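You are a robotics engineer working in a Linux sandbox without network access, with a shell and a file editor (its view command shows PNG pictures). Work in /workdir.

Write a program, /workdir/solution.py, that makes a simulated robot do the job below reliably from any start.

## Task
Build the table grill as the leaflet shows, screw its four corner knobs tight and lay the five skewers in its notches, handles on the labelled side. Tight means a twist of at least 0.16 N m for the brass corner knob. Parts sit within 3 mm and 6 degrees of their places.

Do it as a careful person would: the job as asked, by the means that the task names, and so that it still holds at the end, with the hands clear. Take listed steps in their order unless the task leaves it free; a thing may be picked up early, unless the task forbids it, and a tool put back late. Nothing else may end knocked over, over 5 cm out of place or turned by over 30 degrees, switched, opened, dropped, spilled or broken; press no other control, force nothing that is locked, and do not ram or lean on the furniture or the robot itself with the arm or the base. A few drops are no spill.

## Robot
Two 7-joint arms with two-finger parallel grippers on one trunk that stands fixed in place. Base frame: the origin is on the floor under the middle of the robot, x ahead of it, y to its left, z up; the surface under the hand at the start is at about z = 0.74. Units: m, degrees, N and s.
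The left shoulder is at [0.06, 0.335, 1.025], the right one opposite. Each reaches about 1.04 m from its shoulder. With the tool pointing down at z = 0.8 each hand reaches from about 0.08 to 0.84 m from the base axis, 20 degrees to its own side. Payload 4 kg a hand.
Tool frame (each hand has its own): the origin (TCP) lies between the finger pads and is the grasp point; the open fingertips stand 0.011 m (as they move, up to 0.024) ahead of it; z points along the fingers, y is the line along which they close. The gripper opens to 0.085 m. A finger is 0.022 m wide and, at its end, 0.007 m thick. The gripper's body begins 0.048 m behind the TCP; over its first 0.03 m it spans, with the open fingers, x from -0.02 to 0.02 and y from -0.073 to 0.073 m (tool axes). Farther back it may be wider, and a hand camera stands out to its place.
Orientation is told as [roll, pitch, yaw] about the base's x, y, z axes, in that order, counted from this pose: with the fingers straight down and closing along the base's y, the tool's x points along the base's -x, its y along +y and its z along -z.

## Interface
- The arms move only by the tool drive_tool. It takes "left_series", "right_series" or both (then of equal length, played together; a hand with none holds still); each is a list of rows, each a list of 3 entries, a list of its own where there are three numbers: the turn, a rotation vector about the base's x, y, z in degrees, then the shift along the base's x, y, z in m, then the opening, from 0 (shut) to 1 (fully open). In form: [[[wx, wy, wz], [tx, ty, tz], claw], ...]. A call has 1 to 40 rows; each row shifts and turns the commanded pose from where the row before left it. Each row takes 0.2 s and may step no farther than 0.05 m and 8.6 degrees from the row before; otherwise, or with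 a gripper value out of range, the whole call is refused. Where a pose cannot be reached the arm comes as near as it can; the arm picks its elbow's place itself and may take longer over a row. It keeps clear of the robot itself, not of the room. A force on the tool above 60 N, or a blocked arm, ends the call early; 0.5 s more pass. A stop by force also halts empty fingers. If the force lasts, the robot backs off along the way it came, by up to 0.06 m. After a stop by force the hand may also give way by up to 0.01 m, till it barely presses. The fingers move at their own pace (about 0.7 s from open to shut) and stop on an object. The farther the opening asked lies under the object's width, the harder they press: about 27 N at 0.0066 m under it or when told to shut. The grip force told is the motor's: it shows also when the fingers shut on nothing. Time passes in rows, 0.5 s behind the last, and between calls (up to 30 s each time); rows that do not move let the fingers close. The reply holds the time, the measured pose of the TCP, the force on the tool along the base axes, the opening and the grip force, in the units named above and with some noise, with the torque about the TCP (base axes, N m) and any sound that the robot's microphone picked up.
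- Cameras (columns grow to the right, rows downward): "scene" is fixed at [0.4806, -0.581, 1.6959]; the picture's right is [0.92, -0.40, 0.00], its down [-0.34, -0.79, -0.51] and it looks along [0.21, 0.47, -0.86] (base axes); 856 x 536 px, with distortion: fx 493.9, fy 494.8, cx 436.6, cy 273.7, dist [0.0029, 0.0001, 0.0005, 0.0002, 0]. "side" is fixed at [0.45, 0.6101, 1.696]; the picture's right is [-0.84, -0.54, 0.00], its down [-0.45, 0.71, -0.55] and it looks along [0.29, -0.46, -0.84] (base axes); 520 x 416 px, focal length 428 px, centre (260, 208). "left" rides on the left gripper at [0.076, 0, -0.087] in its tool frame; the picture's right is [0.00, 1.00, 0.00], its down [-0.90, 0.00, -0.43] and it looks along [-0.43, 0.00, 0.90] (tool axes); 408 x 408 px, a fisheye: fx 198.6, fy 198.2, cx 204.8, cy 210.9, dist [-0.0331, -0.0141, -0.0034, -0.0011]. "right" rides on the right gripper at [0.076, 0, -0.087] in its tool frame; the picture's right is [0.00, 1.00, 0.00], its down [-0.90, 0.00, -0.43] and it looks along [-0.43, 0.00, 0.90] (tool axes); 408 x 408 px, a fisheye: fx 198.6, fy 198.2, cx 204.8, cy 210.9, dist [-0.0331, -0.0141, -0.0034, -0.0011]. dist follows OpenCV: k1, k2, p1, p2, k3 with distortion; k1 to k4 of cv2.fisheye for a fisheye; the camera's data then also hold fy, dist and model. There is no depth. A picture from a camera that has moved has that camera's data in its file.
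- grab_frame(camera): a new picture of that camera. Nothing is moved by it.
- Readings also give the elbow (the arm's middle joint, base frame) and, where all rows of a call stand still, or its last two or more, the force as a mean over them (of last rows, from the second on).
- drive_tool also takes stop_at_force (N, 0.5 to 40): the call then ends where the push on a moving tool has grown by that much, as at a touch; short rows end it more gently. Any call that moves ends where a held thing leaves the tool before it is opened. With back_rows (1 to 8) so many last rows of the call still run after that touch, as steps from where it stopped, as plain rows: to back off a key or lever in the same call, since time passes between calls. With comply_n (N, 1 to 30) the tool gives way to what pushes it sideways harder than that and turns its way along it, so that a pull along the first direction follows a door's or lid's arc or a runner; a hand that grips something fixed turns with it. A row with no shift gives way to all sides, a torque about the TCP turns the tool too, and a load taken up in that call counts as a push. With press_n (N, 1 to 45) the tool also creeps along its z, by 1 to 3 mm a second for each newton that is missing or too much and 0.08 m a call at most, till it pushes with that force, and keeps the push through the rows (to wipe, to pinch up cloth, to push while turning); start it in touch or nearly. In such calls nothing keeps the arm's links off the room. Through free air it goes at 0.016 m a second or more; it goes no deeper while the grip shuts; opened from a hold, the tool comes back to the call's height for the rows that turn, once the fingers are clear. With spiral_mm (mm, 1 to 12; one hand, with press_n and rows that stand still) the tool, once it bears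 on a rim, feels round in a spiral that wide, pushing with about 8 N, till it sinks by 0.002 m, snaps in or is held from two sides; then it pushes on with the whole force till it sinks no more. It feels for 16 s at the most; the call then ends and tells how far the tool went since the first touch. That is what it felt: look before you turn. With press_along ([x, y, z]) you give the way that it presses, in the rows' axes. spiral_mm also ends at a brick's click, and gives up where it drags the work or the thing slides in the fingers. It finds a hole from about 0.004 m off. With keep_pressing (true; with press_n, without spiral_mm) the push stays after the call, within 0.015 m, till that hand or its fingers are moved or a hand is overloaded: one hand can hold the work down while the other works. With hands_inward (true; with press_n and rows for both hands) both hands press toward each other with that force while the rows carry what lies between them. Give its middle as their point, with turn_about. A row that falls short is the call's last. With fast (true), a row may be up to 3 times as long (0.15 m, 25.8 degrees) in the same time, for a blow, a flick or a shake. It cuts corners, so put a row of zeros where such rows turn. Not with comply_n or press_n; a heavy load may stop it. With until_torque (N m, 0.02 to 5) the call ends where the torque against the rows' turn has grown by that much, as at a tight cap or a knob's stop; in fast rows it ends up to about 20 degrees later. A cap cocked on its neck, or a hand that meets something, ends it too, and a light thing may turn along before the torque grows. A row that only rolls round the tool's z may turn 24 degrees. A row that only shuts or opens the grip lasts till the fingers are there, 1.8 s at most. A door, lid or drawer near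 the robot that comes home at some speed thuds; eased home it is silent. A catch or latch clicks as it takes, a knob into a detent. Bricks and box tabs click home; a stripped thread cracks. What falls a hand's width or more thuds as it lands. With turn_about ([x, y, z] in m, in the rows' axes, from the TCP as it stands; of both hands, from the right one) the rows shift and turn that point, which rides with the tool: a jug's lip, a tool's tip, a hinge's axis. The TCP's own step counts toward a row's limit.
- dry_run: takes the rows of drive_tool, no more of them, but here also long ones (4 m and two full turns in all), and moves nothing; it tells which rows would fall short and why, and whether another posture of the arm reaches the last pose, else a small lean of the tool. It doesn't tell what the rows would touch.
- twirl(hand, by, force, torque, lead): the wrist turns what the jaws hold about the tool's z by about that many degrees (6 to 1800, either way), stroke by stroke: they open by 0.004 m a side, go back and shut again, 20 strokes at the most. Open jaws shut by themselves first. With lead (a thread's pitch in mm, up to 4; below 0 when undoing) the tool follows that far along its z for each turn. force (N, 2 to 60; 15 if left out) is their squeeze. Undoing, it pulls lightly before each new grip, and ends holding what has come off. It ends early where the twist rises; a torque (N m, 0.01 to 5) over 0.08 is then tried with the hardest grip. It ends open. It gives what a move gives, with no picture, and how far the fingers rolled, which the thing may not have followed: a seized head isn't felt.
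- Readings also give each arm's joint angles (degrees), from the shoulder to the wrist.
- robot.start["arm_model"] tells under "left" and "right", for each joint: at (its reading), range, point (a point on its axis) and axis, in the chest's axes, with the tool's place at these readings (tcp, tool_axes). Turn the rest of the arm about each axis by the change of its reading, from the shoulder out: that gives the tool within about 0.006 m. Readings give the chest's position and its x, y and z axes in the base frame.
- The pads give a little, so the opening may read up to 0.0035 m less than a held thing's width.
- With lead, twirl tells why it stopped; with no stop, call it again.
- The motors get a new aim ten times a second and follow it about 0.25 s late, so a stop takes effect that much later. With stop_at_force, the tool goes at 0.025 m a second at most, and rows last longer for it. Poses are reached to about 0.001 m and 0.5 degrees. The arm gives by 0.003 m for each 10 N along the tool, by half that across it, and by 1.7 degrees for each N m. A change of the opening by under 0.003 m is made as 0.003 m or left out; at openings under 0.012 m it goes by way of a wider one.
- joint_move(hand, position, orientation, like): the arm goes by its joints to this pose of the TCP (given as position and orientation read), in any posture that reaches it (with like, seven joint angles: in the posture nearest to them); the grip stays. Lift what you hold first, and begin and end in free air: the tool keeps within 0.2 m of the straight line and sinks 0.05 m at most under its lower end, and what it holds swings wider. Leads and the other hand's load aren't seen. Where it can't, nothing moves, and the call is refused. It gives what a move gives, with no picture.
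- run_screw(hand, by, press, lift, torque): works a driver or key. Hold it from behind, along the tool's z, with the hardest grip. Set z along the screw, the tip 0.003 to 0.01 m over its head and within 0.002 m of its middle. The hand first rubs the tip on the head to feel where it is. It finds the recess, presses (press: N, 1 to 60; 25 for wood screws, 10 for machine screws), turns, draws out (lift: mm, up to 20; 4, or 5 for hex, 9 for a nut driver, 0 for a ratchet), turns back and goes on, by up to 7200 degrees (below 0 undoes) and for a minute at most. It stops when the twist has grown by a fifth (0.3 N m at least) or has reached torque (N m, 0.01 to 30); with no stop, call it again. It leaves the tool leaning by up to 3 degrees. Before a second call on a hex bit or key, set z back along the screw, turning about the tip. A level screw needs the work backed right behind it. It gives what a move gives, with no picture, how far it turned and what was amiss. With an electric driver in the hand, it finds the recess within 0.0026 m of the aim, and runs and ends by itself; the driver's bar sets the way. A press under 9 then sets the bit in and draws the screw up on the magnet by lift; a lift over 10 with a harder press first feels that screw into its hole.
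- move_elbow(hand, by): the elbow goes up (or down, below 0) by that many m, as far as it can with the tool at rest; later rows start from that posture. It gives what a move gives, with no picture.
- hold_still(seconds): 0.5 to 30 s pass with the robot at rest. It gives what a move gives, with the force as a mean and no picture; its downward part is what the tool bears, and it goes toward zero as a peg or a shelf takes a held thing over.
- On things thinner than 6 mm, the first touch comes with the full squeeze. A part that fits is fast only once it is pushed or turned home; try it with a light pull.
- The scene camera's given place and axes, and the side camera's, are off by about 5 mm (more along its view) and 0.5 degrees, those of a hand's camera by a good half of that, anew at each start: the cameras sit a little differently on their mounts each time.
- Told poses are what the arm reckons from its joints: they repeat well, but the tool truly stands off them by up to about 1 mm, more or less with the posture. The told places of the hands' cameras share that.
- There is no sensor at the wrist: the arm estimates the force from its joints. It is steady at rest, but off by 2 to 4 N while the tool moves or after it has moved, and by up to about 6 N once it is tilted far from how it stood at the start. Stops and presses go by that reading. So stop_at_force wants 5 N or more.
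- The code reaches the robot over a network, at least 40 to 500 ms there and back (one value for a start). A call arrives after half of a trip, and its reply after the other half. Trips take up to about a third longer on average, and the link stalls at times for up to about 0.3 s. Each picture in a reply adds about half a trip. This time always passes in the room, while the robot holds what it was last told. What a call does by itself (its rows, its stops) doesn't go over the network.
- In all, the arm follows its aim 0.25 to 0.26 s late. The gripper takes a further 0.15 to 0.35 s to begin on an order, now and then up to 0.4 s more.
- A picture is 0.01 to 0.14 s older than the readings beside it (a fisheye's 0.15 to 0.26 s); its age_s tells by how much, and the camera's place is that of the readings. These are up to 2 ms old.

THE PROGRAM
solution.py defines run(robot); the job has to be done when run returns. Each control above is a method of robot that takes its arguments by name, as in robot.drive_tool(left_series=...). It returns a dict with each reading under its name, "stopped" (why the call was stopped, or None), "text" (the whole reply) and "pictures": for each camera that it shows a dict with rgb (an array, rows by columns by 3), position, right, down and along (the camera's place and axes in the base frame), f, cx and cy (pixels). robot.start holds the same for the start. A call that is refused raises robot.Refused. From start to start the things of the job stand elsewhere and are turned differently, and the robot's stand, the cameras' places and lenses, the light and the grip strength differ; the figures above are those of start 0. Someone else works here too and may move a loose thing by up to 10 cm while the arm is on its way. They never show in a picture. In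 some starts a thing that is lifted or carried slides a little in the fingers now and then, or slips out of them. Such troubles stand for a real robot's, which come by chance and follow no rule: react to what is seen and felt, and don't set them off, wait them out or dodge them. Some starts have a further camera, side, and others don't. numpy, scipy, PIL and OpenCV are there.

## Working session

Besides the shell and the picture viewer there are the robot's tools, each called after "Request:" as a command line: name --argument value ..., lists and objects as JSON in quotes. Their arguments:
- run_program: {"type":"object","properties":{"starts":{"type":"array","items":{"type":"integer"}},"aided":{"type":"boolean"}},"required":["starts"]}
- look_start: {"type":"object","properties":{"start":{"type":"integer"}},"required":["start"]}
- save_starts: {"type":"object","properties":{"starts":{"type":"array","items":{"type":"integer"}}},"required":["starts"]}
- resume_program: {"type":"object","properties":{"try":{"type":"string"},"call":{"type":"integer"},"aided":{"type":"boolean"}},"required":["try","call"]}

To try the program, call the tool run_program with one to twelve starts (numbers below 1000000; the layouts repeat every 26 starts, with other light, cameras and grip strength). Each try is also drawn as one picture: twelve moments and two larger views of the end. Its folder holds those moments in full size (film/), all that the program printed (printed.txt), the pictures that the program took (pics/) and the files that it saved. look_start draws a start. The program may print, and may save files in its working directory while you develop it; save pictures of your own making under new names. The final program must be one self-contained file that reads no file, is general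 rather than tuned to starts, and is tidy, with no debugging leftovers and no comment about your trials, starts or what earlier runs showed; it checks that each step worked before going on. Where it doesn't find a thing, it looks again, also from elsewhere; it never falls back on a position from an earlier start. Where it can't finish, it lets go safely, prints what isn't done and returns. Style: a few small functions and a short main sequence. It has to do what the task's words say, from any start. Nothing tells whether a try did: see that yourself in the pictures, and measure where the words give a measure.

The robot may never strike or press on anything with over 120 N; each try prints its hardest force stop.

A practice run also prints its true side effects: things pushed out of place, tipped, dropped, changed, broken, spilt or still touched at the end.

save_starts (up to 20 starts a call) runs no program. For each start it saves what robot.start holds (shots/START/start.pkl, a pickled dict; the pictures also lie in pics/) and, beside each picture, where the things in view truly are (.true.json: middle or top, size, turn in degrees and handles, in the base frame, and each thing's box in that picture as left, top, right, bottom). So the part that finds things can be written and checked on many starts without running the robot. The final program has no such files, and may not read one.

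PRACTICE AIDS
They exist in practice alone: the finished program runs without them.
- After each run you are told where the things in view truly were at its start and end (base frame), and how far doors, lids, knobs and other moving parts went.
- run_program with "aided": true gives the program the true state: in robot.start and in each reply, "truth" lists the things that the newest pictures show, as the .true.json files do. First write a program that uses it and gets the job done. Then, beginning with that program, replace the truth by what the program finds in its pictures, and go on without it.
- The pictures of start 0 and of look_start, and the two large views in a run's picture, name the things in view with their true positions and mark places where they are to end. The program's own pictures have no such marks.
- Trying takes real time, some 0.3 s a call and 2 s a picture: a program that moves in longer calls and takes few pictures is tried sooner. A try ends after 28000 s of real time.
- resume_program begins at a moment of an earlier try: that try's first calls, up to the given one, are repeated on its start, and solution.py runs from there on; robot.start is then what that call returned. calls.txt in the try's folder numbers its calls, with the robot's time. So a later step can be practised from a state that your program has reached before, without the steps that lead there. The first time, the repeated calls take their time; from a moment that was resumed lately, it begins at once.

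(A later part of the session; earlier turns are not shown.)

```bash
cd /workdir && cat src/f_plan.py src/g_skills.py dev/notes.py build.sh tmp/ed.py dev/data.py dev/pk.py
```

```text
# ---------------------------------------------------------------- planning

Plan = collections.namedtuple("Plan", "cost thing arm grasp start end final")


def efforts(shop, arm, thing, pose, picking, allowed=True, lift=0.03):
    """For each grasp, the least effort of taking a thing from a pose or bringing it there, and the like pose that has it."""
    kind, solids = thing.kind, solids_of(shop.besides(thing))
    poses = pose @ kind.same
    tools = poses[:, None] @ (kind.picks if picking else kind.holds)
    cost = np.where(allowed, np.maximum(arm.strain(tools), arm.strain(tools + lift * Z)), np.inf)
    for i, g in np.argwhere(np.isfinite(cost)):
        grasp = kind.grasps[g]
        gaps = solids.gaps(tools[i, g], hand_balls(grasp.opening if picking else grasp.width + RELEASE))
        cost[i, g] += 4 * np.exp(-gaps / 0.003).sum() + grasp.cost / 2 if gaps.min(initial=1) > 0 else np.inf
    return cost.min(0), poses[cost.argmin(0)]


def fewest(costs, count=12):
    return np.isfinite(costs) & (costs <= np.sort(costs)[:count].max())


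def cheapest(thing, arm, taking, bringing, final):
    total = taking[0] + bringing[0]
    g = total.argmin()
    return Plan(total[g], thing, arm, thing.kind.grasps[g], taking[1][g], bringing[1][g], final)


def free_rests(shop, thing, count):
    """Poses in which a thing could be put down on the table, well clear of the others and mostly near the middle."""
    kind, solids, found = thing.kind, shop.clutter(thing), []
    for _ in range(40 * count):
        place = vec(shop.random.uniform(-0.22, 0.15), np.clip(shop.random.normal(0, 0.25), -0.52, 0.52), 0)
        pose = Pose(place, turn(Z, shop.random.uniform(0, 360))) @ kind.rests[shop.random.integers(len(kind.rests))]
        if (pose @ kind.corners)[:, 0].min() > -0.215 and solids.gaps(shop.bench.pose @ pose, kind.hull).min(initial=1) > 0.015:
            found.append(shop.bench.pose @ pose)
            if len(found) == count:
                break
    return found


def plan_move(shop, things, goal):
    """The easiest move of one of these things to a goal, or else to a place from which it can be taken there."""
    kind = things[0].kind
    bring = {arm: efforts(shop, arm, things[0], goal, False, lift=kind.hover) for arm in shop.arms}
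    take = {(thing, arm): efforts(shop, arm, thing, thing.pose, True) for thing in things for arm in shop.arms}
    plans = [cheapest(thing, arm, taking, bring[arm], True) for (thing, arm), taking in take.items()]
    best = min(plans, key=lambda plan: plan.cost + plan.thing.failures + 8 * norm(plan.thing.middle - shop.pan.pose.p))
    if best.cost > 7:
        thing = min(take, key=lambda key: take[key][0].min() + key[0].failures)[0]
        for rest in free_rests(shop, thing, 160 // len(kind.same)):
            onward = min((efforts(shop, arm, thing, rest, True, fewest(bring[arm][0]))[0] + bring[arm][0]).min() for arm in shop.arms)
            for arm in shop.arms if onward + 2 < best.cost else ():
                plan = cheapest(thing, arm, take[thing, arm], efforts(shop, arm, thing, rest, False, fewest(take[thing, arm][0])), False)
                best = min(best, plan._replace(cost=plan.cost + onward + 2), key=lambda plan: plan.cost)
    if not np.isfinite(best.cost):
        raise Trouble(f"no way to move the {kind.name}")
    note(0, 'plan', kind.name, best.arm.name, '%.1f' % best.cost, best.final, (best.thing.middle * 1000).round(), 'lean %.0f slant %.0f' % (angle(best.grasp.hold.z, -Z), angle(best.grasp.pick.z, best.grasp.hold.z)))  #dev
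    return best


def plan_slide(shop, kind, seat):
    """Where to slide the pan so that a seat comes within reach; None if it is within reach, or if no slide helps."""
    start, clutter, part = shop.pan.pose, shop.clutter(*shop.grill), Thing(kind, seat)

    def effort(twist):
        if clutter.clearance(start.nudged(twist * np.c_[[0.5, 1]]), PAN.hull).min() < min(clutter.clearance([start], PAN.hull)[0], 0.004):
            return np.inf
        shop.place_pan(start.nudged(twist))
        least = min(efforts(shop, arm, part, shop.pan.pose @ seat, False, lift=kind.hover)[0].min() for arm in shop.arms)
        shop.place_pan(start)
        return least + norm(twist[:3]) / 40 + abs(twist[5]) / 12

    if effort(np.zeros(6)) < 5:
        return None
    costs = {tuple(twist): effort(twist) for twist in grid((0, -15, -30, -60, -90), [0], [0], [0], [0], range(-20, 21, 5))}
    best = min(costs, key=costs.get)
    note(0, 'slide', best, costs[best])  #dev
    return start.nudged(vec(*best)) if any(best) and np.isfinite(costs[best]) else None


# ---------------------------------------------------------------- handling the parts

def pick(shop, plan, views):
    arm, thing, grasp = plan.arm, plan.thing, plan.grasp
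    shop.park(shop.other(arm))
    thing.pose, arm.opening = plan.start, grasp.opening
    shop.go(arm, (thing.pose @ grasp.pick).back(0.055))
    shop.refine(thing, views + [shop.look(arm)], 0.2)
    tool = thing.pose @ grasp.pick
    if np.abs((plan.start @ grasp.pick).twist_to(tool)).max() > 12:
        raise Trouble(f"the {thing.kind.name} lies otherwise than it seemed")
    arm.settle(tool.back(0.035))
    arm.move(tool, step=0.005, stop_at_force=6)
    short = tool.twist_to(arm.pose)
    if norm(short[:3]) > 4:
        raise Trouble(f"the fingers met something on the way to the {thing.kind.name}")
    arm.open_to(0)
    note(1, 'gap', arm.gap, 'short', short)  #dev
    if not 0.4 * grasp.width < arm.gap < max(grasp.width + 0.004, grasp.opening - 0.012):
        raise Trouble(f"the fingers missed the {thing.kind.name}")
    arm.load, arm.hold = thing, grasp.hold.nudged(short * IN_PADS)
    arm.grasp = grasp._replace(hold=arm.hold)
    arm.move(arm.pose + 0.03 * Z, step=0.005)


def let_go(arm):
    arm.load.pose = arm.pose @ arm.hold.inv()
    arm.load = None
    arm.open_to(arm.grasp.width + RELEASE)
    arm.move(arm.pose.back(0.04), step=0.015)


def lower(arm, pose, force=6):
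    """Lowers the load to a pose or until it bears on something; tells how far above the pose it is then."""
    tool = pose @ arm.hold
    arm.move(tool + -0.0015 * Z, step=0.005, stop_at_force=force)
    return arm.pose.p[2] - tool.p[2]


def put_down(shop, arm, pose):
    shop.go(arm, pose @ arm.hold + 0.025 * Z)
    lower(arm, pose)
    let_go(arm)


def shake_down(arm, start, end, size):
    """Lowers the load a little while it sways and twists by up to so many millimetres, to find a narrow gap."""
    reach = norm(arm.load.kind.corners[:, :2]).max() / MM
    t = np.linspace(0, 1, 25)
    sway = size * np.minimum(1, 6 * (1 - t))[:, None] * np.c_[0.7 * sin(720 * t), sin(1440 * t), 0 * t, 0 * t, 0 * t, 0 * t]
    sway[:, 5] = np.degrees(size * sin(1080 * t) / reach) * 0.7
    path = Pose(start.p + t[:, None] * (end.p - start.p), start.R).nudged(sway) @ arm.hold
    arm.drive(arm.rows(Pose.join([arm.pose, path]), 1))


class Fitting:
    """Brings a held part into its seat, guided by the cameras."""

    def __init__(self, shop, arm, goal):
        self.shop, self.arm, self.kind = shop, arm, arm.load.kind
        self.seat, self.cameras = shop.pan.pose.inv() @ goal, [arm]

    def above(self, height, aside=0 * X):
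        return self.shop.pan.pose @ (self.seat + height * Z + aside)

    def arrive(self, aside=0 * X):
        shop, arm = self.shop, self.arm
        pose = self.above(self.kind.hover, aside)
        shop.go(arm, pose @ arm.hold)
        if self.kind.watched:
            watcher, arm.load.pose = shop.other(arm), pose
            watcher.opening = 0
            points = np.vstack([self.above(h * self.kind.hover) @ self.kind.landmarks for h in (1, 0.7)])
            shop.go_to_see(watcher, points, 4 * (1 - np.abs(SIGHTS @ arm.pose.y)), arm.load)
            self.cameras.append(watcher)

    def observe(self, scale):
        self.arm.load.pose = self.arm.pose @ self.arm.hold.inv()
        views = [self.shop.look(camera) for camera in self.cameras]
        self.shop.register(views)
        self.shop.see_load(self.arm, views, scale)
        return self.arm.load.pose

    def line_up(self, height, within, aside=0 * X, scale=0.4):
        self.arm.settle(self.above(height, aside) @ self.arm.hold)
        for _ in range(3):
            pose = self.observe(scale)
            target = self.above(height, aside)
            off = norm(pose @ self.kind.corners - target @ self.kind.corners).max()
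            note(1, 'line up', height, target.twist_to(pose))  #dev
            self.arm.settle(target @ self.arm.hold)
            if off < within:
                return

    def grate(self):
        inward = -0.012 * np.sign(self.seat.p[1]) * Y
        self.arrive(inward)
        for size in (0, 1.0, 1.8):
            self.line_up(self.kind.hover, 0.002, inward, 1)
            self.arm.settle(self.above(0.009) @ self.arm.hold)
            if size:
                shake_down(self.arm, self.above(0.007), self.above(0.003), size)
            if lower(self.arm, self.above(0)) < 0.002:
                return True
        return False

    def wall(self):
        self.arrive()
        self.line_up(self.kind.hover, 0.003, scale=1)
        for size in (0.4, 0.9, 1.5):
            self.line_up(0.075, 0.0016)
            shake_down(self.arm, self.above(0.0715), self.above(0.066), size)
            pose = self.observe(0.4)
            feet = (self.above(0).inv() @ pose @ (self.kind.corners[:8] * (1, 1, 0)))[:, 2]
            note(1, 'feet', feet[[0, -1]] * 1000, self.above(0.066).twist_to(pose), self.arm.read('force'))  #dev
            if feet.max() < 0.0685:
                self.arm.move(self.above(0.06) @ self.arm.hold, step=0.002)
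                return lower(self.arm, self.above(0), 8) < 0.003
        return False

    def knob(self):
        self.arrive()
        self.line_up(self.kind.hover, 0.002, scale=1)
        height = lower(self.arm, self.above(0))
        note(1, 'knob height', height)  #dev
        if height > 0.0025:
            self.arm.drive(self.arm.rows(self.arm.pose[None], 2), press_n=10, spiral_mm=4, press_along=[0, 0, -1])
            height = self.arm.pose.p[2] - (self.above(0) @ self.arm.hold).p[2]
            note(1, 'knob height', height)  #dev
        return height < 0.0025

    def skewer(self):
        self.arrive()
        self.line_up(self.kind.hover, 0.002, scale=1)
        lower(self.arm, self.above(0.002))
        return True


FITTINGS = {GRATE: Fitting.grate, LONG_WALL: Fitting.wall, END_WALL: Fitting.wall, KNOB: Fitting.knob, SKEWER: Fitting.skewer}


def seated(shop, thing, seat):
    """Tells whether a thing, as last seen, is in a seat, and notes it if so."""
    twists = (shop.pan.pose @ seat).twist_to(thing.pose @ thing.kind.same)
    misfit = np.abs(twists / thing.kind.tolerance).max(1).min()
    if misfit < 10: note(0, 'misfit', thing.kind.name, '%.2f' % misfit)  #dev
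    if misfit < 1:
        thing.seat, thing.pose = seat, shop.pan.pose @ seat
    return misfit < 1


def confirm(shop, arm, thing, seat):
    views = [shop.look(shop.other(arm))] if thing.kind.watched else []
    views += shop.inspect(arm, thing)
    shop.register(views)
    shop.refine(thing, views, 0.3)
    return seated(shop, thing, seat)


def carry(shop, kind, seat):
    """Makes one move toward having a part in this seat."""
    loose = [thing for thing in shop.things if thing.kind is kind and thing.seat is None]
    if not loose:
        return shop.search_around(shop.pan.pose.p)
    in_the_way = [thing for thing in loose if norm(thing.middle - shop.pan.pose @ seat @ kind.spot) < kind.hover + 0.01]
    plan = plan_move(shop, in_the_way or loose, shop.pan.pose @ seat)
    thing = plan.thing
    thing.failures += 1
    plan.arm.opening = 0
    views = shop.inspect(plan.arm, thing)
    if in_the_way:
        shop.register(views)
    shop.refine(thing, views)
    if seated(shop, thing, seat):
        return
    plan = plan_move(shop, [thing], shop.pan.pose @ seat)
    pick(shop, plan, views)
    if not plan.final:
        thing.failures -= 2
        return put_down(shop, plan.arm, plan.end)
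    if not FITTINGS[kind](Fitting(shop, plan.arm, plan.end)):
        raise Trouble(f"the {kind.name} did not go in")
    let_go(plan.arm)
    confirm(shop, plan.arm, thing, seat)


def slide_pan(shop, goal):
    """Slides the pan over the table with a hand on each of its near posts."""
    grips = {arm: hand_down((-0.0618, 0.127 * arm.side, 0.108), -90 * arm.side) for arm in shop.arms}
    shop.park(shop.arms[1])
    for arm, grip in grips.items():
        arm.opening = 0.04
        shop.go(arm, shop.pan.pose @ grip + 0.06 * Z)
    shop.register([shop.look(arm) for arm in shop.arms])
    for arm, grip in grips.items():
        if arm.move(shop.pan.pose @ grip, step=0.005, stop_at_force=8):
            raise Trouble("the fingers met something on the way to a post")
    for arm in shop.arms:
        arm.open_to(0)
    way = shop.pan.pose.nudged(np.linspace(0, 1, 30)[:, None] * shop.pan.pose.twist_to(goal))
    arm.call("drive_tool", **{f"{arm.name}_series": arm.rows(way @ grip, 1) for arm, grip in grips.items()})
    left, right = (arm.pose @ grip.inv() for arm, grip in grips.items())
    shop.place_pan(levelled(left.nudged(left.twist_to(right) / 2)))
    for arm in shop.arms:
        arm.open_to(0.04)
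        arm.move(arm.pose.back(0.06), step=0.015, rest=1)
    shop.register([shop.look(arm) for arm in shop.arms])


def swing(knob, tool, start, end, step):
    """Tool poses on an arc about a knob's axis."""
    return spun(Z, np.linspace(start, end, int(abs(end - start) / step) + 2), knob.pose.p) @ tool


def plan_strokes(shop, knob):
    """The arm, the tool's pose on a knob, and how far it can swing to each side of that pose."""
    solids, options = solids_of(shop.besides(knob)), []
    tools = Pose.join([(knob.pose @ KNOB.same)[:, None] @ KNOB.holds])
    for arm, half in itertools.product(shop.arms, (60, 45, 30)):
        cost = arm.strain(swing(knob, Pose(), -half, half, 25)[:, None] @ tools).max(0) + angle(tools.z, -Z) / 8 + 60 / half
        options += [(cost[i], arm, tools[i], half) for i in np.argsort(cost)[:10] if np.isfinite(cost[i])]
    for _, arm, tool, half in sorted(options, key=lambda option: option[0]):
        if solids.clearance(swing(knob, tool + -THREAD * Z, -half, half, 15), hand_balls(0.034)).min() > 0:
            return arm, tool, half
    raise Trouble("no way to turn the knob")


def tighten(shop, knob):
    """Screws down a knob that sits on its stud, stroke by stroke, and tries its twist."""
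    arm, top, half = plan_strokes(shop, knob)
    note(0, 'tighten', arm.name, half, '%.0f' % angle(top.z, -Z))  #dev
    shop.park(shop.other(arm))
    arm.opening = 0.038
    shop.go(arm, top + 0.035 * Z)
    arm.settle(top + 0.03 * Z)
    if arm.move(top + 0.001 * Z, step=0.005, stop_at_force=6) and arm.pose.p[2] > top.p[2] + 0.004:
        raise Trouble("the fingers met something on the way to a knob")
    at = 0
    while not knob.tight and knob.turned < 2 * 360 * THREAD / PITCH:
        tool, loose = top + -min(knob.turned / 360 * PITCH, THREAD) * Z, knob.turned < 360 * (THREAD / PITCH - 1)
        arm.opening = 0.034
        arm.drive(arm.rows(Pose.join([arm.pose, swing(knob, tool, at, half, 20)]), 1), fast=True)
        arm.open_to(0)
        if not 0.02 < arm.gap < 0.028:
            raise Gone(knob)
        rows = arm.rows(Pose.join([arm.pose, swing(knob, tool, half, -half, 20 if loose else 8)[1:]]))
        stopped = arm.drive(rows, fast=True) if loose else arm.drive(rows, until_torque=TIGHT)
        at = rotvec(arm.pose.R @ tool.R.T)[2]
        knob.turned += half - at
        note(1, 'stroke %.0f' % knob.turned, stopped, '%.4f' % arm.gap, np.round(arm.read('ft_torque'), 2).tolist(), arm.read('force'), knob_truth(arm, knob) if not loose else '')  #dev
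        arm.open_to(0.034)
        if stopped or knob.turned > 360 * (THREAD / PITCH + 0.5):
            arm.move(*swing(knob, tool, at, 0, 8), rest=1)
            knob.tight = "rose" in str(arm.call("twirl", hand=arm.name, by=40, force=15, torque=TIGHT, lead=PITCH / MM)["stopped"])
            note(1, 'twirl', arm.state['stopped'], arm.state.get('fingers rolled'), knob_truth(arm, knob))  #dev
            arm.open_to(0.034)
            arm.settle(tool)
            at = 0
    arm.move(arm.pose + 0.04 * Z, step=0.015)


def free_hands(shop, trouble):
    """After a trouble: puts down what is held, backs off, and looks for what has gone astray."""
    lost = trouble.args[0] if isinstance(trouble, Gone) else None
    for arm in shop.arms:
        if arm.load is not None and isinstance(trouble, Slip):
            lost, arm.load = arm.load, None
        if arm.load is not None:
            thing = arm.load
            arm.move(arm.pose + thing.kind.hover * Z, step=0.01)
            index = [i for i, g in enumerate(thing.kind.grasps) if g.pick is arm.grasp.pick]
            allowed = np.isin(np.arange(len(thing.kind.grasps)), index)
            options = [efforts(shop, arm, thing, rest, False, allowed) for rest in free_rests(shop, thing, 30)]
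            put_down(shop, arm, min(options, key=lambda option: option[0].min())[1][index[0]])
        elif shop.obstacles(arm).gaps(arm.pose, arm.balls).min(initial=1) < 0.02:
            arm.open_to(max(arm.opening, arm.gap + RELEASE * (arm.gap > 0.001)))
            arm.move(arm.pose.back(0.04), step=0.015)
    if lost is not None:
        shop.things.remove(lost)
        shop.search_around(lost.middle)


def install(shop, kind, seat):
    trouble = None
    for _ in range(10):
        try:
            if trouble is not None:
                trouble, past = None, trouble
                free_hands(shop, past)
            goal = plan_slide(shop, kind, seat) if kind in (GRATE, LONG_WALL) else None
            if goal is None and kind is END_WALL and norm(shop.pan.pose.twist_to(shop.pan_home) * (1, 1, 1, 2, 2, 2)) > 15:
                goal = shop.pan_home
            if goal is not None:
                slide_pan(shop, goal)
            carry(shop, kind, seat)
        except Trouble as error:
            trouble = error
            print(f"{shop.arms[0].state['time']:.0f} s: {error}")
        for thing in shop.things:
            if thing.seat is seat:
                return thing
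    return None


def run(robot):
    shop = Shop(robot)
    start_notes(shop)  #dev
    shop.get_bearings()
    for kind in PARTS:
        for seat in kind.seats:
            thing = install(shop, kind, seat)
            if thing is None:
                print(f"Not done: the {kind.name} and all that comes after it.")
                return
            if kind is KNOB:
                try:
                    tighten(shop, thing)
                except Trouble as error:
                    print(error)
                    free_hands(shop, Trouble())
    for arm in shop.arms:
        shop.park(arm)


import pickle, time
np.set_printoptions(precision=1, suppress=True, linewidth=200)
DEV = dict(n=0, shop=None, log=None)
def start_notes(shop):
    DEV['shop'] = shop; DEV['log'] = open('log.txt', 'w')
def note(level, *a):
    if DEV['shop'] is None: return
    line = '%4.0f c%3.0f p%d ' % (DEV['shop'].arms[0].state['time'], time.process_time(), DEV['n']) + '  ' * level + ' '.join(map(str, a))
    print(line, file=DEV['log'], flush=True)
_print = print
def print(*a, **k):
    if 'file' not in k: note(0, '!!', *a)
    _print(*a, **k)
def keep_picture(shop, arm, picture):
    DEV['n'] += 1
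    st = {k: v for k, v in arm.state.items() if k not in ('pictures', 'arm_model')}
    pic = dict(picture); pic['rgb'] = cv2.imencode('.png', picture['rgb'])[1]
    d = dict(arm=arm.name, pic=pic, state=st, others=shop.other(arm).body,
             arms={a.name: (a.eye.p, a.eye.R, a.bias, a.white) for a in shop.arms},
             things=[(t.kind.name, np.array(t.pose.p), np.array(t.pose.R), t.seat is not None, t is arm.load) for t in shop.things])
    pickle.dump(d, open('p%03d.pkl' % DEV['n'], 'wb'))
    DEV.setdefault('truth', []).insert(0, st.get('truth') or [])
TRUE = {'pan': ('pan', (0, 0, 0.061), 90), 'grate': ('grate', (0, 0, 0.014), 90), 'long wall': ('notched', (0, 0, 0.035), 0),
        'end wall': ('end wall', (0, -0.014, 0.035), 0), 'knob': ('knob', (0, 0, 0.01175), None), 'skewer': ('skewer', (0, 0, 0), 90)}
def judge(shop, thing, tag, level=1):
    key, centre, dyaw = TRUE[thing.kind.name]; c = thing.pose @ vec(*centre); text = ''
    lists = DEV.get('truth', [])[:40 if tag == 'found' else 2]
    near = [t for l in lists for t in l if key in t['name']]
    if near:
        t = min(near, key=lambda t: round(norm(t['centre'] - c), 2 + (tag == 'found')) if tag == 'found' else norm(t['centre'] - c) > 0.02)
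        if norm(t['centre'] - c) > 0.02: t = min(near, key=lambda t: norm(t['centre'] - c))
        yaw = np.degrees(np.arctan2(thing.pose.x[1], thing.pose.x[0]))
        text = 'err %s yaw %.1f tilt %.1f/%.1f' % ((c - t['centre']) * 1000, 0 if dyaw is None else (yaw - t['yaw'] - dyaw + 90) % 180 - 90, angle(thing.pose.z, Z), t['tilt'])
    note(level, tag, thing.kind.name, (c * 1000).round(), text)
KEYS = {0: [0.4419, 0.1268, 1.0612], 1: [0.4462, 0.1102, 1.0862], 2: [0.5416, 0.0495, 1.0967], 3: [0.5029, 0.2048, 1.0571], 4: [0.495, 0.2255, 1.0127], 5: [0.4924, 0.2299, 1.0405], 6: [0.5216, 0.1518, 1.0177], 7: [0.5286, 0.1261, 1.0177], 8: [0.4113, 0.2056, 1.0898], 9: [0.4223, 0.181, 1.1117], 10: [0.4531, 0.0794, 1.0262], 11: [0.4995, 0.2139, 1.0402], 12: [0.5112, 0.1847, 1.033], 13: [0.4725, 0.2691, 1.0501], 14: [0.4883, 0.2399, 1.0089], 15: [0.4676, 0.2768, 1.0192], 16: [0.4636, 0.2835, 1.1047], 17: [0.4733, 0.2674, 1.0507], 18: [0.4199, 0.1867, 1.0712], 19: [0.4407, 0.1301, 1.0624], 20: [0.4416, 0.1284, 1.0755], 21: [0.4907, 0.2334, 1.0686], 22: [0.4777, 0.26, 1.056], 23: [0.4461, 0.1105, 1.1121], 24: [0.3246, 0.5567, 1.0609], 25: [0.4935, 0.2263, 1.0649]}

def knob_truth(arm, knob):
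    r = arm.robot.grab_frame(camera=arm.name)
    return [(round(t['centre'][2], 4), t['yaw'], t['tilt']) for t in r.get('truth', []) if 'knob' in t['name'] and norm(t['centre'] - knob.middle) < 0.04]
#!/bin/bash
# ./build.sh dev [experiment.py]  |  ./build.sh final
cd /workdir
if [ "$1" = final ]; then cat src/[a-z]_*.py | grep -v '#dev$' > solution.py
else cat src/[a-z]_*.py dev/notes.py $2 > solution.py; fi
python3 -c "import ast;ast.parse(open('solution.py').read())"; python3 -m pyflakes solution.py 2>/dev/null | head
def sub(f,a,b,c=1):
    s=open(f).read(); assert s.count(a)>=1,(f,a); open(f,'w').write(s.replace(a,b,c))
def between(f,a,b,new):
    s=open(f).read(); i=s.index(a); j=s.index(b,i+1) if b else len(s); open(f,'w').write(s[:i]+new+s[j:])
A,B,C,D,E,F,G=['/workdir/src/'+n for n in ('a_geometry.py','b_parts.py','c_vision.py','d_arms.py','e_shop.py','f_plan.py','g_skills.py')]
import pickle,glob,json
def shots(run):
    return [pickle.load(open(f,'rb')) for f in sorted(glob.glob(f'/workdir/runs/{run}/shot_*.pkl'))]
def true_pose(t):
    c,yaw,tilt,n=np.array(t['centre']),t['yaw'],t['tilt'],t['name']
    if 'pan' in n: return 'pan',Pose(c-0.061*Z,turn(Z,yaw+90))
    if 'grate' in n: return 'grate',Pose(c-0.014*Z,turn(Z,yaw+90))
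    if 'notched' in n: return 'long wall',Pose(c-0.035*Z,turn(Z,yaw))
    if 'end wall' in n:
        R=turn(Z,yaw)@turn(X,tilt)
        return 'end wall',Pose(c-R@vec(0,-0.014,0.035),R)
    if 'knob' in n: return 'knob',Pose(c-0.01175*Z)
    if 'skewer' in n: return 'skewer',Pose(c,turn(Z,yaw+90)@turn(Y,1.7 if c[2]<0.75 else 0))
def truth_of(start):
    seen={}
    for c in ('scene','side','left','right'):
        try: d=json.load(open(f'/workdir/shots/{start%26}/pics/000_{c}.true.json'))
        except FileNotFoundError: continue
        for t in d['things']: seen[(t['name'],tuple(t['centre']))]=t
    out=[true_pose(t) for t in seen.values()]
    if start%26==8: out.append(('pan',Pose((0.705,0.035,0.74))))
    return out
np.set_printoptions(precision=2,suppress=True,linewidth=200)
import sys,time,pickle,os,glob; sys.path.insert(0,'/workdir/dev'); import vw
for f in sorted(glob.glob('/workdir/src/[a-z]_*.py')): exec(compile(open(f).read(),f,'exec'))
DEBUG=os.environ.get('D')
np.set_printoptions(precision=1, suppress=True, linewidth=200)
def note(level,*a):
    if DEBUG: print('   ',*a)
def judge(*a,**k): pass
KINDS={k.name:k for k in (PAN,BENCH,LEAFLET,*PARTS)}
class FakeRobot: pass
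def raw(run,n): return pickle.load(open('/workdir/runs/%s/p%03d.pkl'%(run,n),'rb'))
def shop_at(run,n):
    d=raw(run,n); r=FakeRobot(); r.start=d['state']; shop=Shop(r)
    for a in shop.arms:
        p,R,a.bias,a.white=d['arms'][a.name]; a.eye=Pose(p,turn(rotvec(R)))
    for name,p,R,seated,held in d['things']:
        t=Thing(KINDS[name],Pose(p,turn(rotvec(R)))); t.seat=True if seated else None; t.held=held; shop.things.append(t)
        if name=='pan': shop.pan=t
        if name=='bench': shop.bench=t
    shop.truth=d['state'].get('truth')
    return shop
def view_at(run,n,shop=None):
    d=raw(run,n); s=shop_at(run,n); arm=s.arms[d['arm']=='right']; pic=dict(d['pic']); pic['rgb']=cv2.imdecode(pic['rgb'],1)
    v=View(pic,arm,d['others'])
    if shop is not None: v.arm=shop.arms[d['arm']=='right']
    v.truth=d['state'].get('truth'); v.tool=arm.pose
    return v
def draw(view,things,scale=2,colour=(0,255,0)):
    im=cv2.resize(np.ascontiguousarray(view.rgb[:,:,::-1]),None,fx=scale,fy=scale,interpolation=cv2.INTER_CUBIC)
    for k,p in things:
        q=k.patches[:,:3]*MM; P=np.vstack([k.edges[:,0],np.reshape(k.marks,(-1,7))[:,:3]*MM]) if k.edge_boxes else np.vstack([q[np.abs(dot(unit(k.patches[:,3:6]),unit(p.inv()@view.camera.p-q)))<0.3],k.line_points])
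        for u in view.project(p@P): cv2.circle(im,tuple(((u+0.5)*scale-0.5).round().astype(int).tolist()),0,colour,-1)
    return im
def sheet(ims,cols,path='/workdir/tmp/o.png'):
    ims=list(ims)+[ims[0]*0]*(-len(ims)%cols)
    cv2.imwrite(path,np.vstack([np.hstack(ims[i:i+cols]) for i in range(0,len(ims),cols)]))
TRUE = {'pan': ('pan', (0, 0, 0.061), 90), 'grate': ('grate', (0, 0, 0.014), 90), 'long wall': ('notched', (0, 0, 0.035), 0),
        'end wall': ('end wall', (0, -0.014, 0.035), 0), 'knob': ('knob', (0, 0, 0.01175), None), 'skewer': ('skewer', (0, 0, 0), 90)}
def err(kind,pose,truth):
    key,centre,dyaw=TRUE[kind.name]; c=pose@vec(*centre); near=[t for t in truth if key in t['name']]
    if not near: return np.full(5,np.nan)
    t=min(near,key=lambda t:norm(t['centre']-c)); yaw=np.degrees(np.arctan2(pose.x[1],pose.x[0]))
    return np.r_[(c-t['centre'])*1000, 0 if dyaw is None else (yaw-t['yaw']-dyaw+90)%180-90, angle(pose.z,Z)-t['tilt']]
if __name__=='__main__':
    run=sys.argv[1]; ims=[]
    for n in sys.argv[2:]:
        n=int(n); v=view_at(run,n); s=shop_at(run,n)
        im=draw(v,[(t.kind,t.pose) for t in s.things if t.kind not in (BENCH,)] if not os.environ.get('N') else [],float(os.environ.get('S',1.5)))
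        cv2.putText(im,str(n),(5,20),0,0.7,(255,255,255),2); ims.append(im)
    sheet(ims,min(len(ims),int(os.environ.get('C',3))))
```

```bash
cd /workdir && cat tmp/r7.py tmp/r8.py tmp/r9.py tmp/r10.py tmp/v5.py tmp/l1.py; cat dev/offline.py
```

```text
import sys; sys.path.insert(0,'/workdir/dev')
from pk import *
import re
R={}
for log in sorted(glob.glob('/workdir/runs/021_*/log.txt')):
    run=log.split('/')[-2]; L=[l for l in open(log) if 'travel' not in l]; last=-9; prev=None
    for i,l in enumerate(L):
        m=re.search(r'p(\d+) +(refined[-0-9. ]+|gone )(grate|long wall|end wall|knob|skewer)(?: \[ *(\S+) +(\S+) +(\S+)\])?',l)
        if not m: continue
        n=int(m[1]); kind=KINDS[m[3]]; shop=shop_at(run,n)
        if m[4]: c=vec(*map(float,m.groups()[3:]))*MM
        else:
            mm=[x for x in (re.search(r'%s.*?\[ *(\S+) +(\S+) +(\S+)\]'%kind.name,k) for k in L[:i] if 'plan' in k or 'held' in k) if x][-1]; c=vec(*map(float,mm.groups()))*MM
        seat=' pan ' in L[i-1]
        ns=range(n-2,n+1) if n==last+1 or (seat and kind is not GRATE) else (n-1,n); last=n
        views=[view_at(run,k,shop) for k in ns]
        if seat: shop.register(views)
        thing=min((t for t in shop.things if t.kind is kind),key=lambda t:norm(t.middle-c)*(kind is not SKEWER)+norm(t.pose.p-c)*(kind is SKEWER))
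        e=err(kind,thing.pose,views[-1].truth); present=norm(e[:3])<20 or np.isnan(e[0])
        for fake in (0,1):
            start=thing.pose+fake*0.045*turn(Z,i*77)@X if kind is not SKEWER else thing.pose+fake*0.022*thing.pose.y
            if fake and kind in (LONG_WALL,END_WALL): start=thing.pose+0.045*unit(thing.pose.y*(1,1,0))
            others=shop.besides(thing); ev=Evidence(kind,views,others)
            pose,edges=ev.refit(start,0.3*kind.spread,Pose(kind.spot))
            la=Evidence(kind,views[-1:],others); E=Edges(views[-1],kind,pose,ev.solids); _,_,f,cn=E.pull(np.zeros(6),WOBBLE)
            row=(la.share(pose,0.4),ev.share(pose),edges,(f+4)/(cn+10))
            e=err(kind,pose,views[-1].truth); ok=norm(e[:3])<8 or (np.isnan(e[0]) and not fake)
            R.setdefault((kind.name,ok),[]).append((run[4:],n,fake,*np.round(row,2).tolist(),round(norm(e[:3]),1)))
pickle.dump(R,open('/workdir/tmp/r7.pkl','wb'))
np.set_printoptions(precision=2)
for k in sorted(R):
    a=np.array([r[3:7] for r in R[k]]); print(k,len(a),'min',a.min(0),'med',np.median(a,0),'max',a.max(0))
    key=lambda r:r[3]+r[6]
    for r in sorted(R[k],key=key,reverse=not k[1])[:4]: print('     ',r)
import sys; sys.path.insert(0,'/workdir/dev')
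from pk import *
import re
ST=Pose.join([Pose(),Pose(R=turn(X,180))]+[Pose(R=turn(Z,np.arange(0,360,s))@turn(Y,t)) for t,s in ((90,30),(45,45))])@Pose(-KNOB.spot)
TILT=angle(ST.z,Z)
rows=[]; ims=[]
for log in sorted(glob.glob('/workdir/runs/021_*/log.txt'))+['/workdir/runs/019_start18/log.txt','/workdir/runs/020_start4/log.txt']:
    run=log.split('/')[-2]; L=[l for l in open(log) if 'travel' not in l]; last=-9
    for i,l in enumerate(L):
        m=re.search(r'p(\d+) +(refined[-0-9. ]+|held )knob \[ *(\S+) +(\S+) +(\S+)\]',l)
        if not m: continue
        n=int(m[1]); shop=shop_at(run,n); c=vec(*map(float,m.groups()[2:]))*MM
        cat='held' if m[2]=='held ' else 'close' if n==last+1 else 'seat' if ' pan ' in L[i-1] else 'first'; last=n
        if cat=='held' and run<'020': continue
        ns=range(n-2,n+1) if cat=='close' else (n-1,n)
        views=[view_at(run,k,shop) for k in ns]; truth=views[-1].truth+views[0].truth
        if cat in('held','seat'): shop.register(views)
        thing=min((t for t in shop.things if t.kind is KNOB),key=lambda t:norm(t.middle-c))
        trs=[t for t in truth if 'knob' in t['name'] and norm(t['centre']-c)<0.01]
        if not trs: continue
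        tr=trs[0]; ev=Evidence(KNOB,views,shop.besides(thing)); t0=time.time()
        res=[]
        for st,tl in zip(ST,TILT):
            sp=vec(2,2,2,*([0,0] if tl<1 else [6,6]),0)
            p,e=fit_edges(KNOB,st+c,views,ev.solids,sp,about=Pose(KNOB.spot)); res.append((e,ev.share(p),p))
        E=np.array([r[0] for r in res]); S=np.array([r[1] for r in res])
        best={t:E[np.abs(TILT-t)<1].max() for t in (0,45,90,180)}; b=res[E.argmax()][2]
        rows.append((run,n,cat,tr['tilt'],best,E,S))
        print(run,n,cat,'true %3.0f'%tr['tilt'],' '.join('%.2f'%v for v in best.values()),'| S',' '.join('%.2f'%S[np.abs(TILT-t)<1].max() for t in best),'-> %.0f'%angle(b.z,Z),'yaw %.0f/%.0f'%(np.degrees(np.arctan2(b.z[1],b.z[0])),tr['yaw']),(b@KNOB.spot-tr['centre'])*1000,'%.1fs'%(time.time()-t0),flush=True)
import sys; sys.path.insert(0,'/workdir/dev')
from pk import *
ims=[]
for run,n,c in [('021_start14',130,(643,-41,752)),('021_start14',131,(643,-41,752)),('021_start14',132,(643,-41,752)),('021_start14',145,(641,265,885)),('021_start14',146,(641,265,885)),('021_start2',101,(770,64,885)),('021_start2',102,(770,64,885)),('021_start2',107,(770,64,868)),('019_start18',131,None),('019_start18',132,None)]:
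    v=view_at(run,n); ks=[t for t in v.truth if 'knob' in t['name']]
    t=min(ks,key=lambda t:norm(t['centre']-vec(*c)*MM)) if c else max(ks,key=lambda t:t['tilt'])
    pose=Pose(t['centre'],turn(X,t['tilt']*(t['tilt']>170)))@Pose(-KNOB.spot); u=v.project(vec(*t['centre'])); S=7; h=26
    M=np.array([[S,0,(h-u[0])*S],[0,S,(h-u[1])*S]]); im=cv2.warpAffine(np.ascontiguousarray(v.rgb[:,:,::-1]),M,(2*h*S,2*h*S),flags=cv2.INTER_CUBIC)
    pts,a,b=np.moveaxis(KNOB.edges,1,0); eye=pose.inv()@v.camera.p; fa,fb=dot(eye-pts,a)>0,dot(eye-pts,b)>0
    keep=(fa!=fb)|(fa&(dot(a,b)<0.7)); keep[keep]=~KNOB.edge_solids.hide(pts[keep],eye)
    for q in v.project(pose@pts[keep]): cv2.circle(im,tuple(((q-u+h)*S).round().astype(int).tolist()),1,(0,255,0),-1)
    ims.append(im)
sheet(ims,5)
import sys; sys.path.insert(0,'/workdir/dev')
from pk import *
sets=[]
def add(run,ns,tilt,yaw=0):
    shop=shop_at(run,ns[-1]); views=[view_at(run,k,shop) for k in ns]
    ts=[t for t in shop.things if t.kind is KNOB]
    ks=[t for t in views[-1].truth if 'knob' in t['name'] and abs(t['tilt']-tilt)<3 and t['centre'][2]<0.76]
    tr=min(ks,key=lambda t:angle(views[-1].camera.z,t['centre']-views[-1].camera.p)+300*norm(t['centre']-views[-1].camera.p))
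    th=min(ts,key=lambda t:norm(t.middle-tr['centre'])); c=vec(*tr['centre'][:2],0.75175)
    sets.append((views,solids_of(shop.besides(th)),Pose(c,turn(Z,yaw)@turn(Y,tilt))@Pose(-KNOB.spot),tilt,c))
for run,n in [('021_start1',99),('021_start1',107),('021_start14',122),('021_start14',132),('021_start14',142),('021_start2',100),('021_start2',110),('021_start2',120),('019_start18',89),('019_start18',104),('020_start4',23)]: add(run,range(n-2,n+1),0)
for n in (112,121,149,177,211): add('021_start1',(n-1,n),90,-117)
add('019_start18',(130,131,132),180);add('019_start18',(130,131,132),180)
def model(q):
    rf,hf,rn,z0,r,z1,r2,z2=q
    KNOB.edges=turned_edges([(3.3,2),(3.3,0),(rf,0),(rf,hf),(rn,hf),(rn,z0),(r,z0),(r,z1),(r2,z2),(3,23.3),(0,23.5)],count=24)
    KNOB.edge_solids=Solids.drawn(disc(rf-.3,(0.2,hf-.2))+disc(rn-.5,(hf-.2,z0+.2))+disc(r-.4,(z0+.2,z1))+disc(r2-1,(z1,z2-.2)))
def score(q,free=0):
    model(q); out=[]
    for views,solids,pose,tilt,c in sets:
        about=pose.inv()@Pose(c)
        p,e=fit_edges(KNOB,pose,views,solids,vec(1,1,0.1+free,0,0,3*(tilt==90)),about=about); out.append((e,(p@KNOB.spot-c)[2]*1000,tilt))
    return np.array(out)
q=vec(11,3,6.5,8.5,12,19,8,21.7); best=score(q)[:,0].mean(); print(best,score(q,2)[:,1])
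for step in (1.0,0.5,0.3):
    for i in range(8):
        for s in (-1,1):
            while True:
                t=q.copy(); t[i]+=s*step*(0.5 if i in(0,4) else 1)
                if t[7]>23.2 or t[5]>t[7]-0.5: break
                v=score(t)[:,0].mean()
                if v>best+0.001: q,best=t,v
                else: break
    print(step,q,best,flush=True)
print(score(q,2)[:,1]); np.set_printoptions(precision=2); print(score(q)[:,0])
exec(open('dev/offline.py').read())
for s in map(int,sys.argv[1].split(',')):
    arms,V,T=calibrated(s); t0=time.time(); known=[Thing(PAN,T)]
    ev=Evidence(BENCH,V,known); b=ev.climb(Pose(T.p+grid(np.arange(-.12,.13,.012),np.arange(-.12,.13,.012),[0]))); print(s,'B%.0f %.2f'%(norm(T.twist_to(b)),ev.share(b)),end='')
    ev=Evidence(LEAFLET,V,known); ev.focus(b@vec(0.2,0,0.1),8)
    l=ev.climb(Pose.join([Pose(b@grid(np.arange(.15,.28,.015),np.arange(-.2,.21,.015),[0]),turn(Z,y))@LEAFLET.upright for y in (-8,0,8)])); print(' F',((b.inv()@l).p*1000).round(),'%.2f'%ev.share(l),end='')
    known+=[Thing(BENCH,b),Thing(LEAFLET,l)]
    for k,n in ((LONG_WALL,2),(END_WALL,2),(GRATE,2),(KNOB,4),(SKEWER,5)):
        f=discover(k,V,known,level_grid(b,(-0.24,0.4),(-0.61,0.61)),n,[b@h for h in k.homes]); known+=f
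        print(' |',k.name[0].upper(),'MISSING'*(len(f)<n),errs(f,s),end='')
    pickle.dump([(t.kind.name,t.pose) for t in known],open(f'tmp/found_{s}.pkl','wb'))
    print(' t%.0f'%(time.time()-t0))
import sys; sys.path.insert(0,'/workdir/dev')
from pk import *
exec(open('/workdir/dev/data.py').read())
for s in range(26):
    T=truth_of(s); pan=[p for k,p in T if k=='pan'][0]
    cnt={k:sum(n==k for n,_ in T) for k in ('grate','long wall','end wall','knob','skewer')}
    line=''
    for k,p in T:
        if k=='pan': continue
        gap=PAN.solids.at(pan).gaps(p,KINDS[k].hull).min(initial=1)
        if k=='end wall' or gap<0.05: line+=' | %s %s t%.0f g%.0f'%(k[:3],((p@KINDS[k].spot-pan.p)*1000).round().astype(int),angle(p.z,Z),gap*1000)
    print(s,pan.p[:2].tolist(),list(cnt.values()),line)
import sys,time,types; sys.path.insert(0,'/workdir/dev'); import vw
for f in ('a_geometry','b_parts','c_vision'): exec(open(f'/workdir/src/{f}.py').read())
exec(open('/workdir/dev/data.py').read())
import os; DEBUG=os.environ.get('D')
def note(level,*a):
    if DEBUG: print('   ',*a)
KINDS={k.name:k for k in (PAN,GRATE,LONG_WALL,END_WALL,KNOB,SKEWER)}
class FakeArm:
    def __init__(s,name): s.name=name; s.eye=Pose(); s.gap=0.0; s.white=None; s.bias=0*X
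def views_of(run):
    arms={n:FakeArm(n) for n in ('left','right')}; V=[]
    for tag,c,pic,st in shots(run):
        if c in arms:
            arms[c].gap=st[c+'_finger_gap']; v=View(pic,arms[c],np.zeros((0,4))); v.tag=tag; v.truth=st.get('truth'); V.append(v)
    for a in arms.values():
        if any(v.arm is a for v in V): a.white=table_colour([v for v in V if v.arm is a])
    return list(arms.values()),V
def places(x0,x1,y0,y1,step=0.004): 
    xs,ys=np.arange(x0,x1,step),np.arange(y0,y1,step); return grid(xs,ys,[TABLE]).reshape(len(xs),len(ys),3)
NOTHING=Solids(Pose(np.zeros((1,3))),np.zeros((1,3)))
def draw(view,things,scale=2):
    im=cv2.resize(np.ascontiguousarray(view.rgb[:,:,::-1]),None,fx=scale,fy=scale,interpolation=cv2.INTER_CUBIC)
    for k,p in things:
        q=k.patches[:,:3]*MM; P=np.vstack([k.edges[:,0],np.reshape(k.marks,(-1,7))[:,:3]*MM]) if k.edge_boxes else np.vstack([q[np.abs(dot(unit(k.patches[:,3:6]),unit(p.inv()@view.camera.p-q)))<0.3],k.line_points])
        for u in view.project(p@P): cv2.circle(im,tuple(((u+0.5)*scale-0.5).round().astype(int).tolist()),0,(0,255,0),-1)
    return im

def calibrated(s):
    arms,V=views_of(f'017_start{s}'); T=[p for n,p in truth_of(s) if n=='pan'][0]
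    try: d=pickle.load(open(f'/workdir/tmp/cal_{s}.pkl','rb'))
    except FileNotFoundError:
        d=[]
        for a in arms: q=calibrate(a,T,[v for v in V if v.arm is a],NOTHING); d.append((a.eye,T.p-q.p))
        pickle.dump(d,open(f'/workdir/tmp/cal_{s}.pkl','wb'))
    for a,(e,b) in zip(arms,d): a.eye,a.bias=e,b
    return arms,V,T
def err(thing,s):
    k=thing.kind; c=[p for n,p in truth_of(s) if n==k.name]; T=min(c,key=lambda p:norm(p@k.spot-thing.pose@k.spot))
    tw=(T@Pose(k.spot)).twist_to(thing.pose@Pose.join([k.twins[i]@k.same for i in range(len(k.twins))])@Pose(k.spot)); i=(norm(tw)+0.1*(np.arange(len(tw))>=len(k.same))).argmin()
    return tw[i],i//len(k.same)

def errs(f,s):
    return ' '.join('%.0f/%.0f%s'%(norm(e[:3]),norm(e[3:]),'T%d'%i if i else '') for e,i in [err(t,s) for t in f])
```

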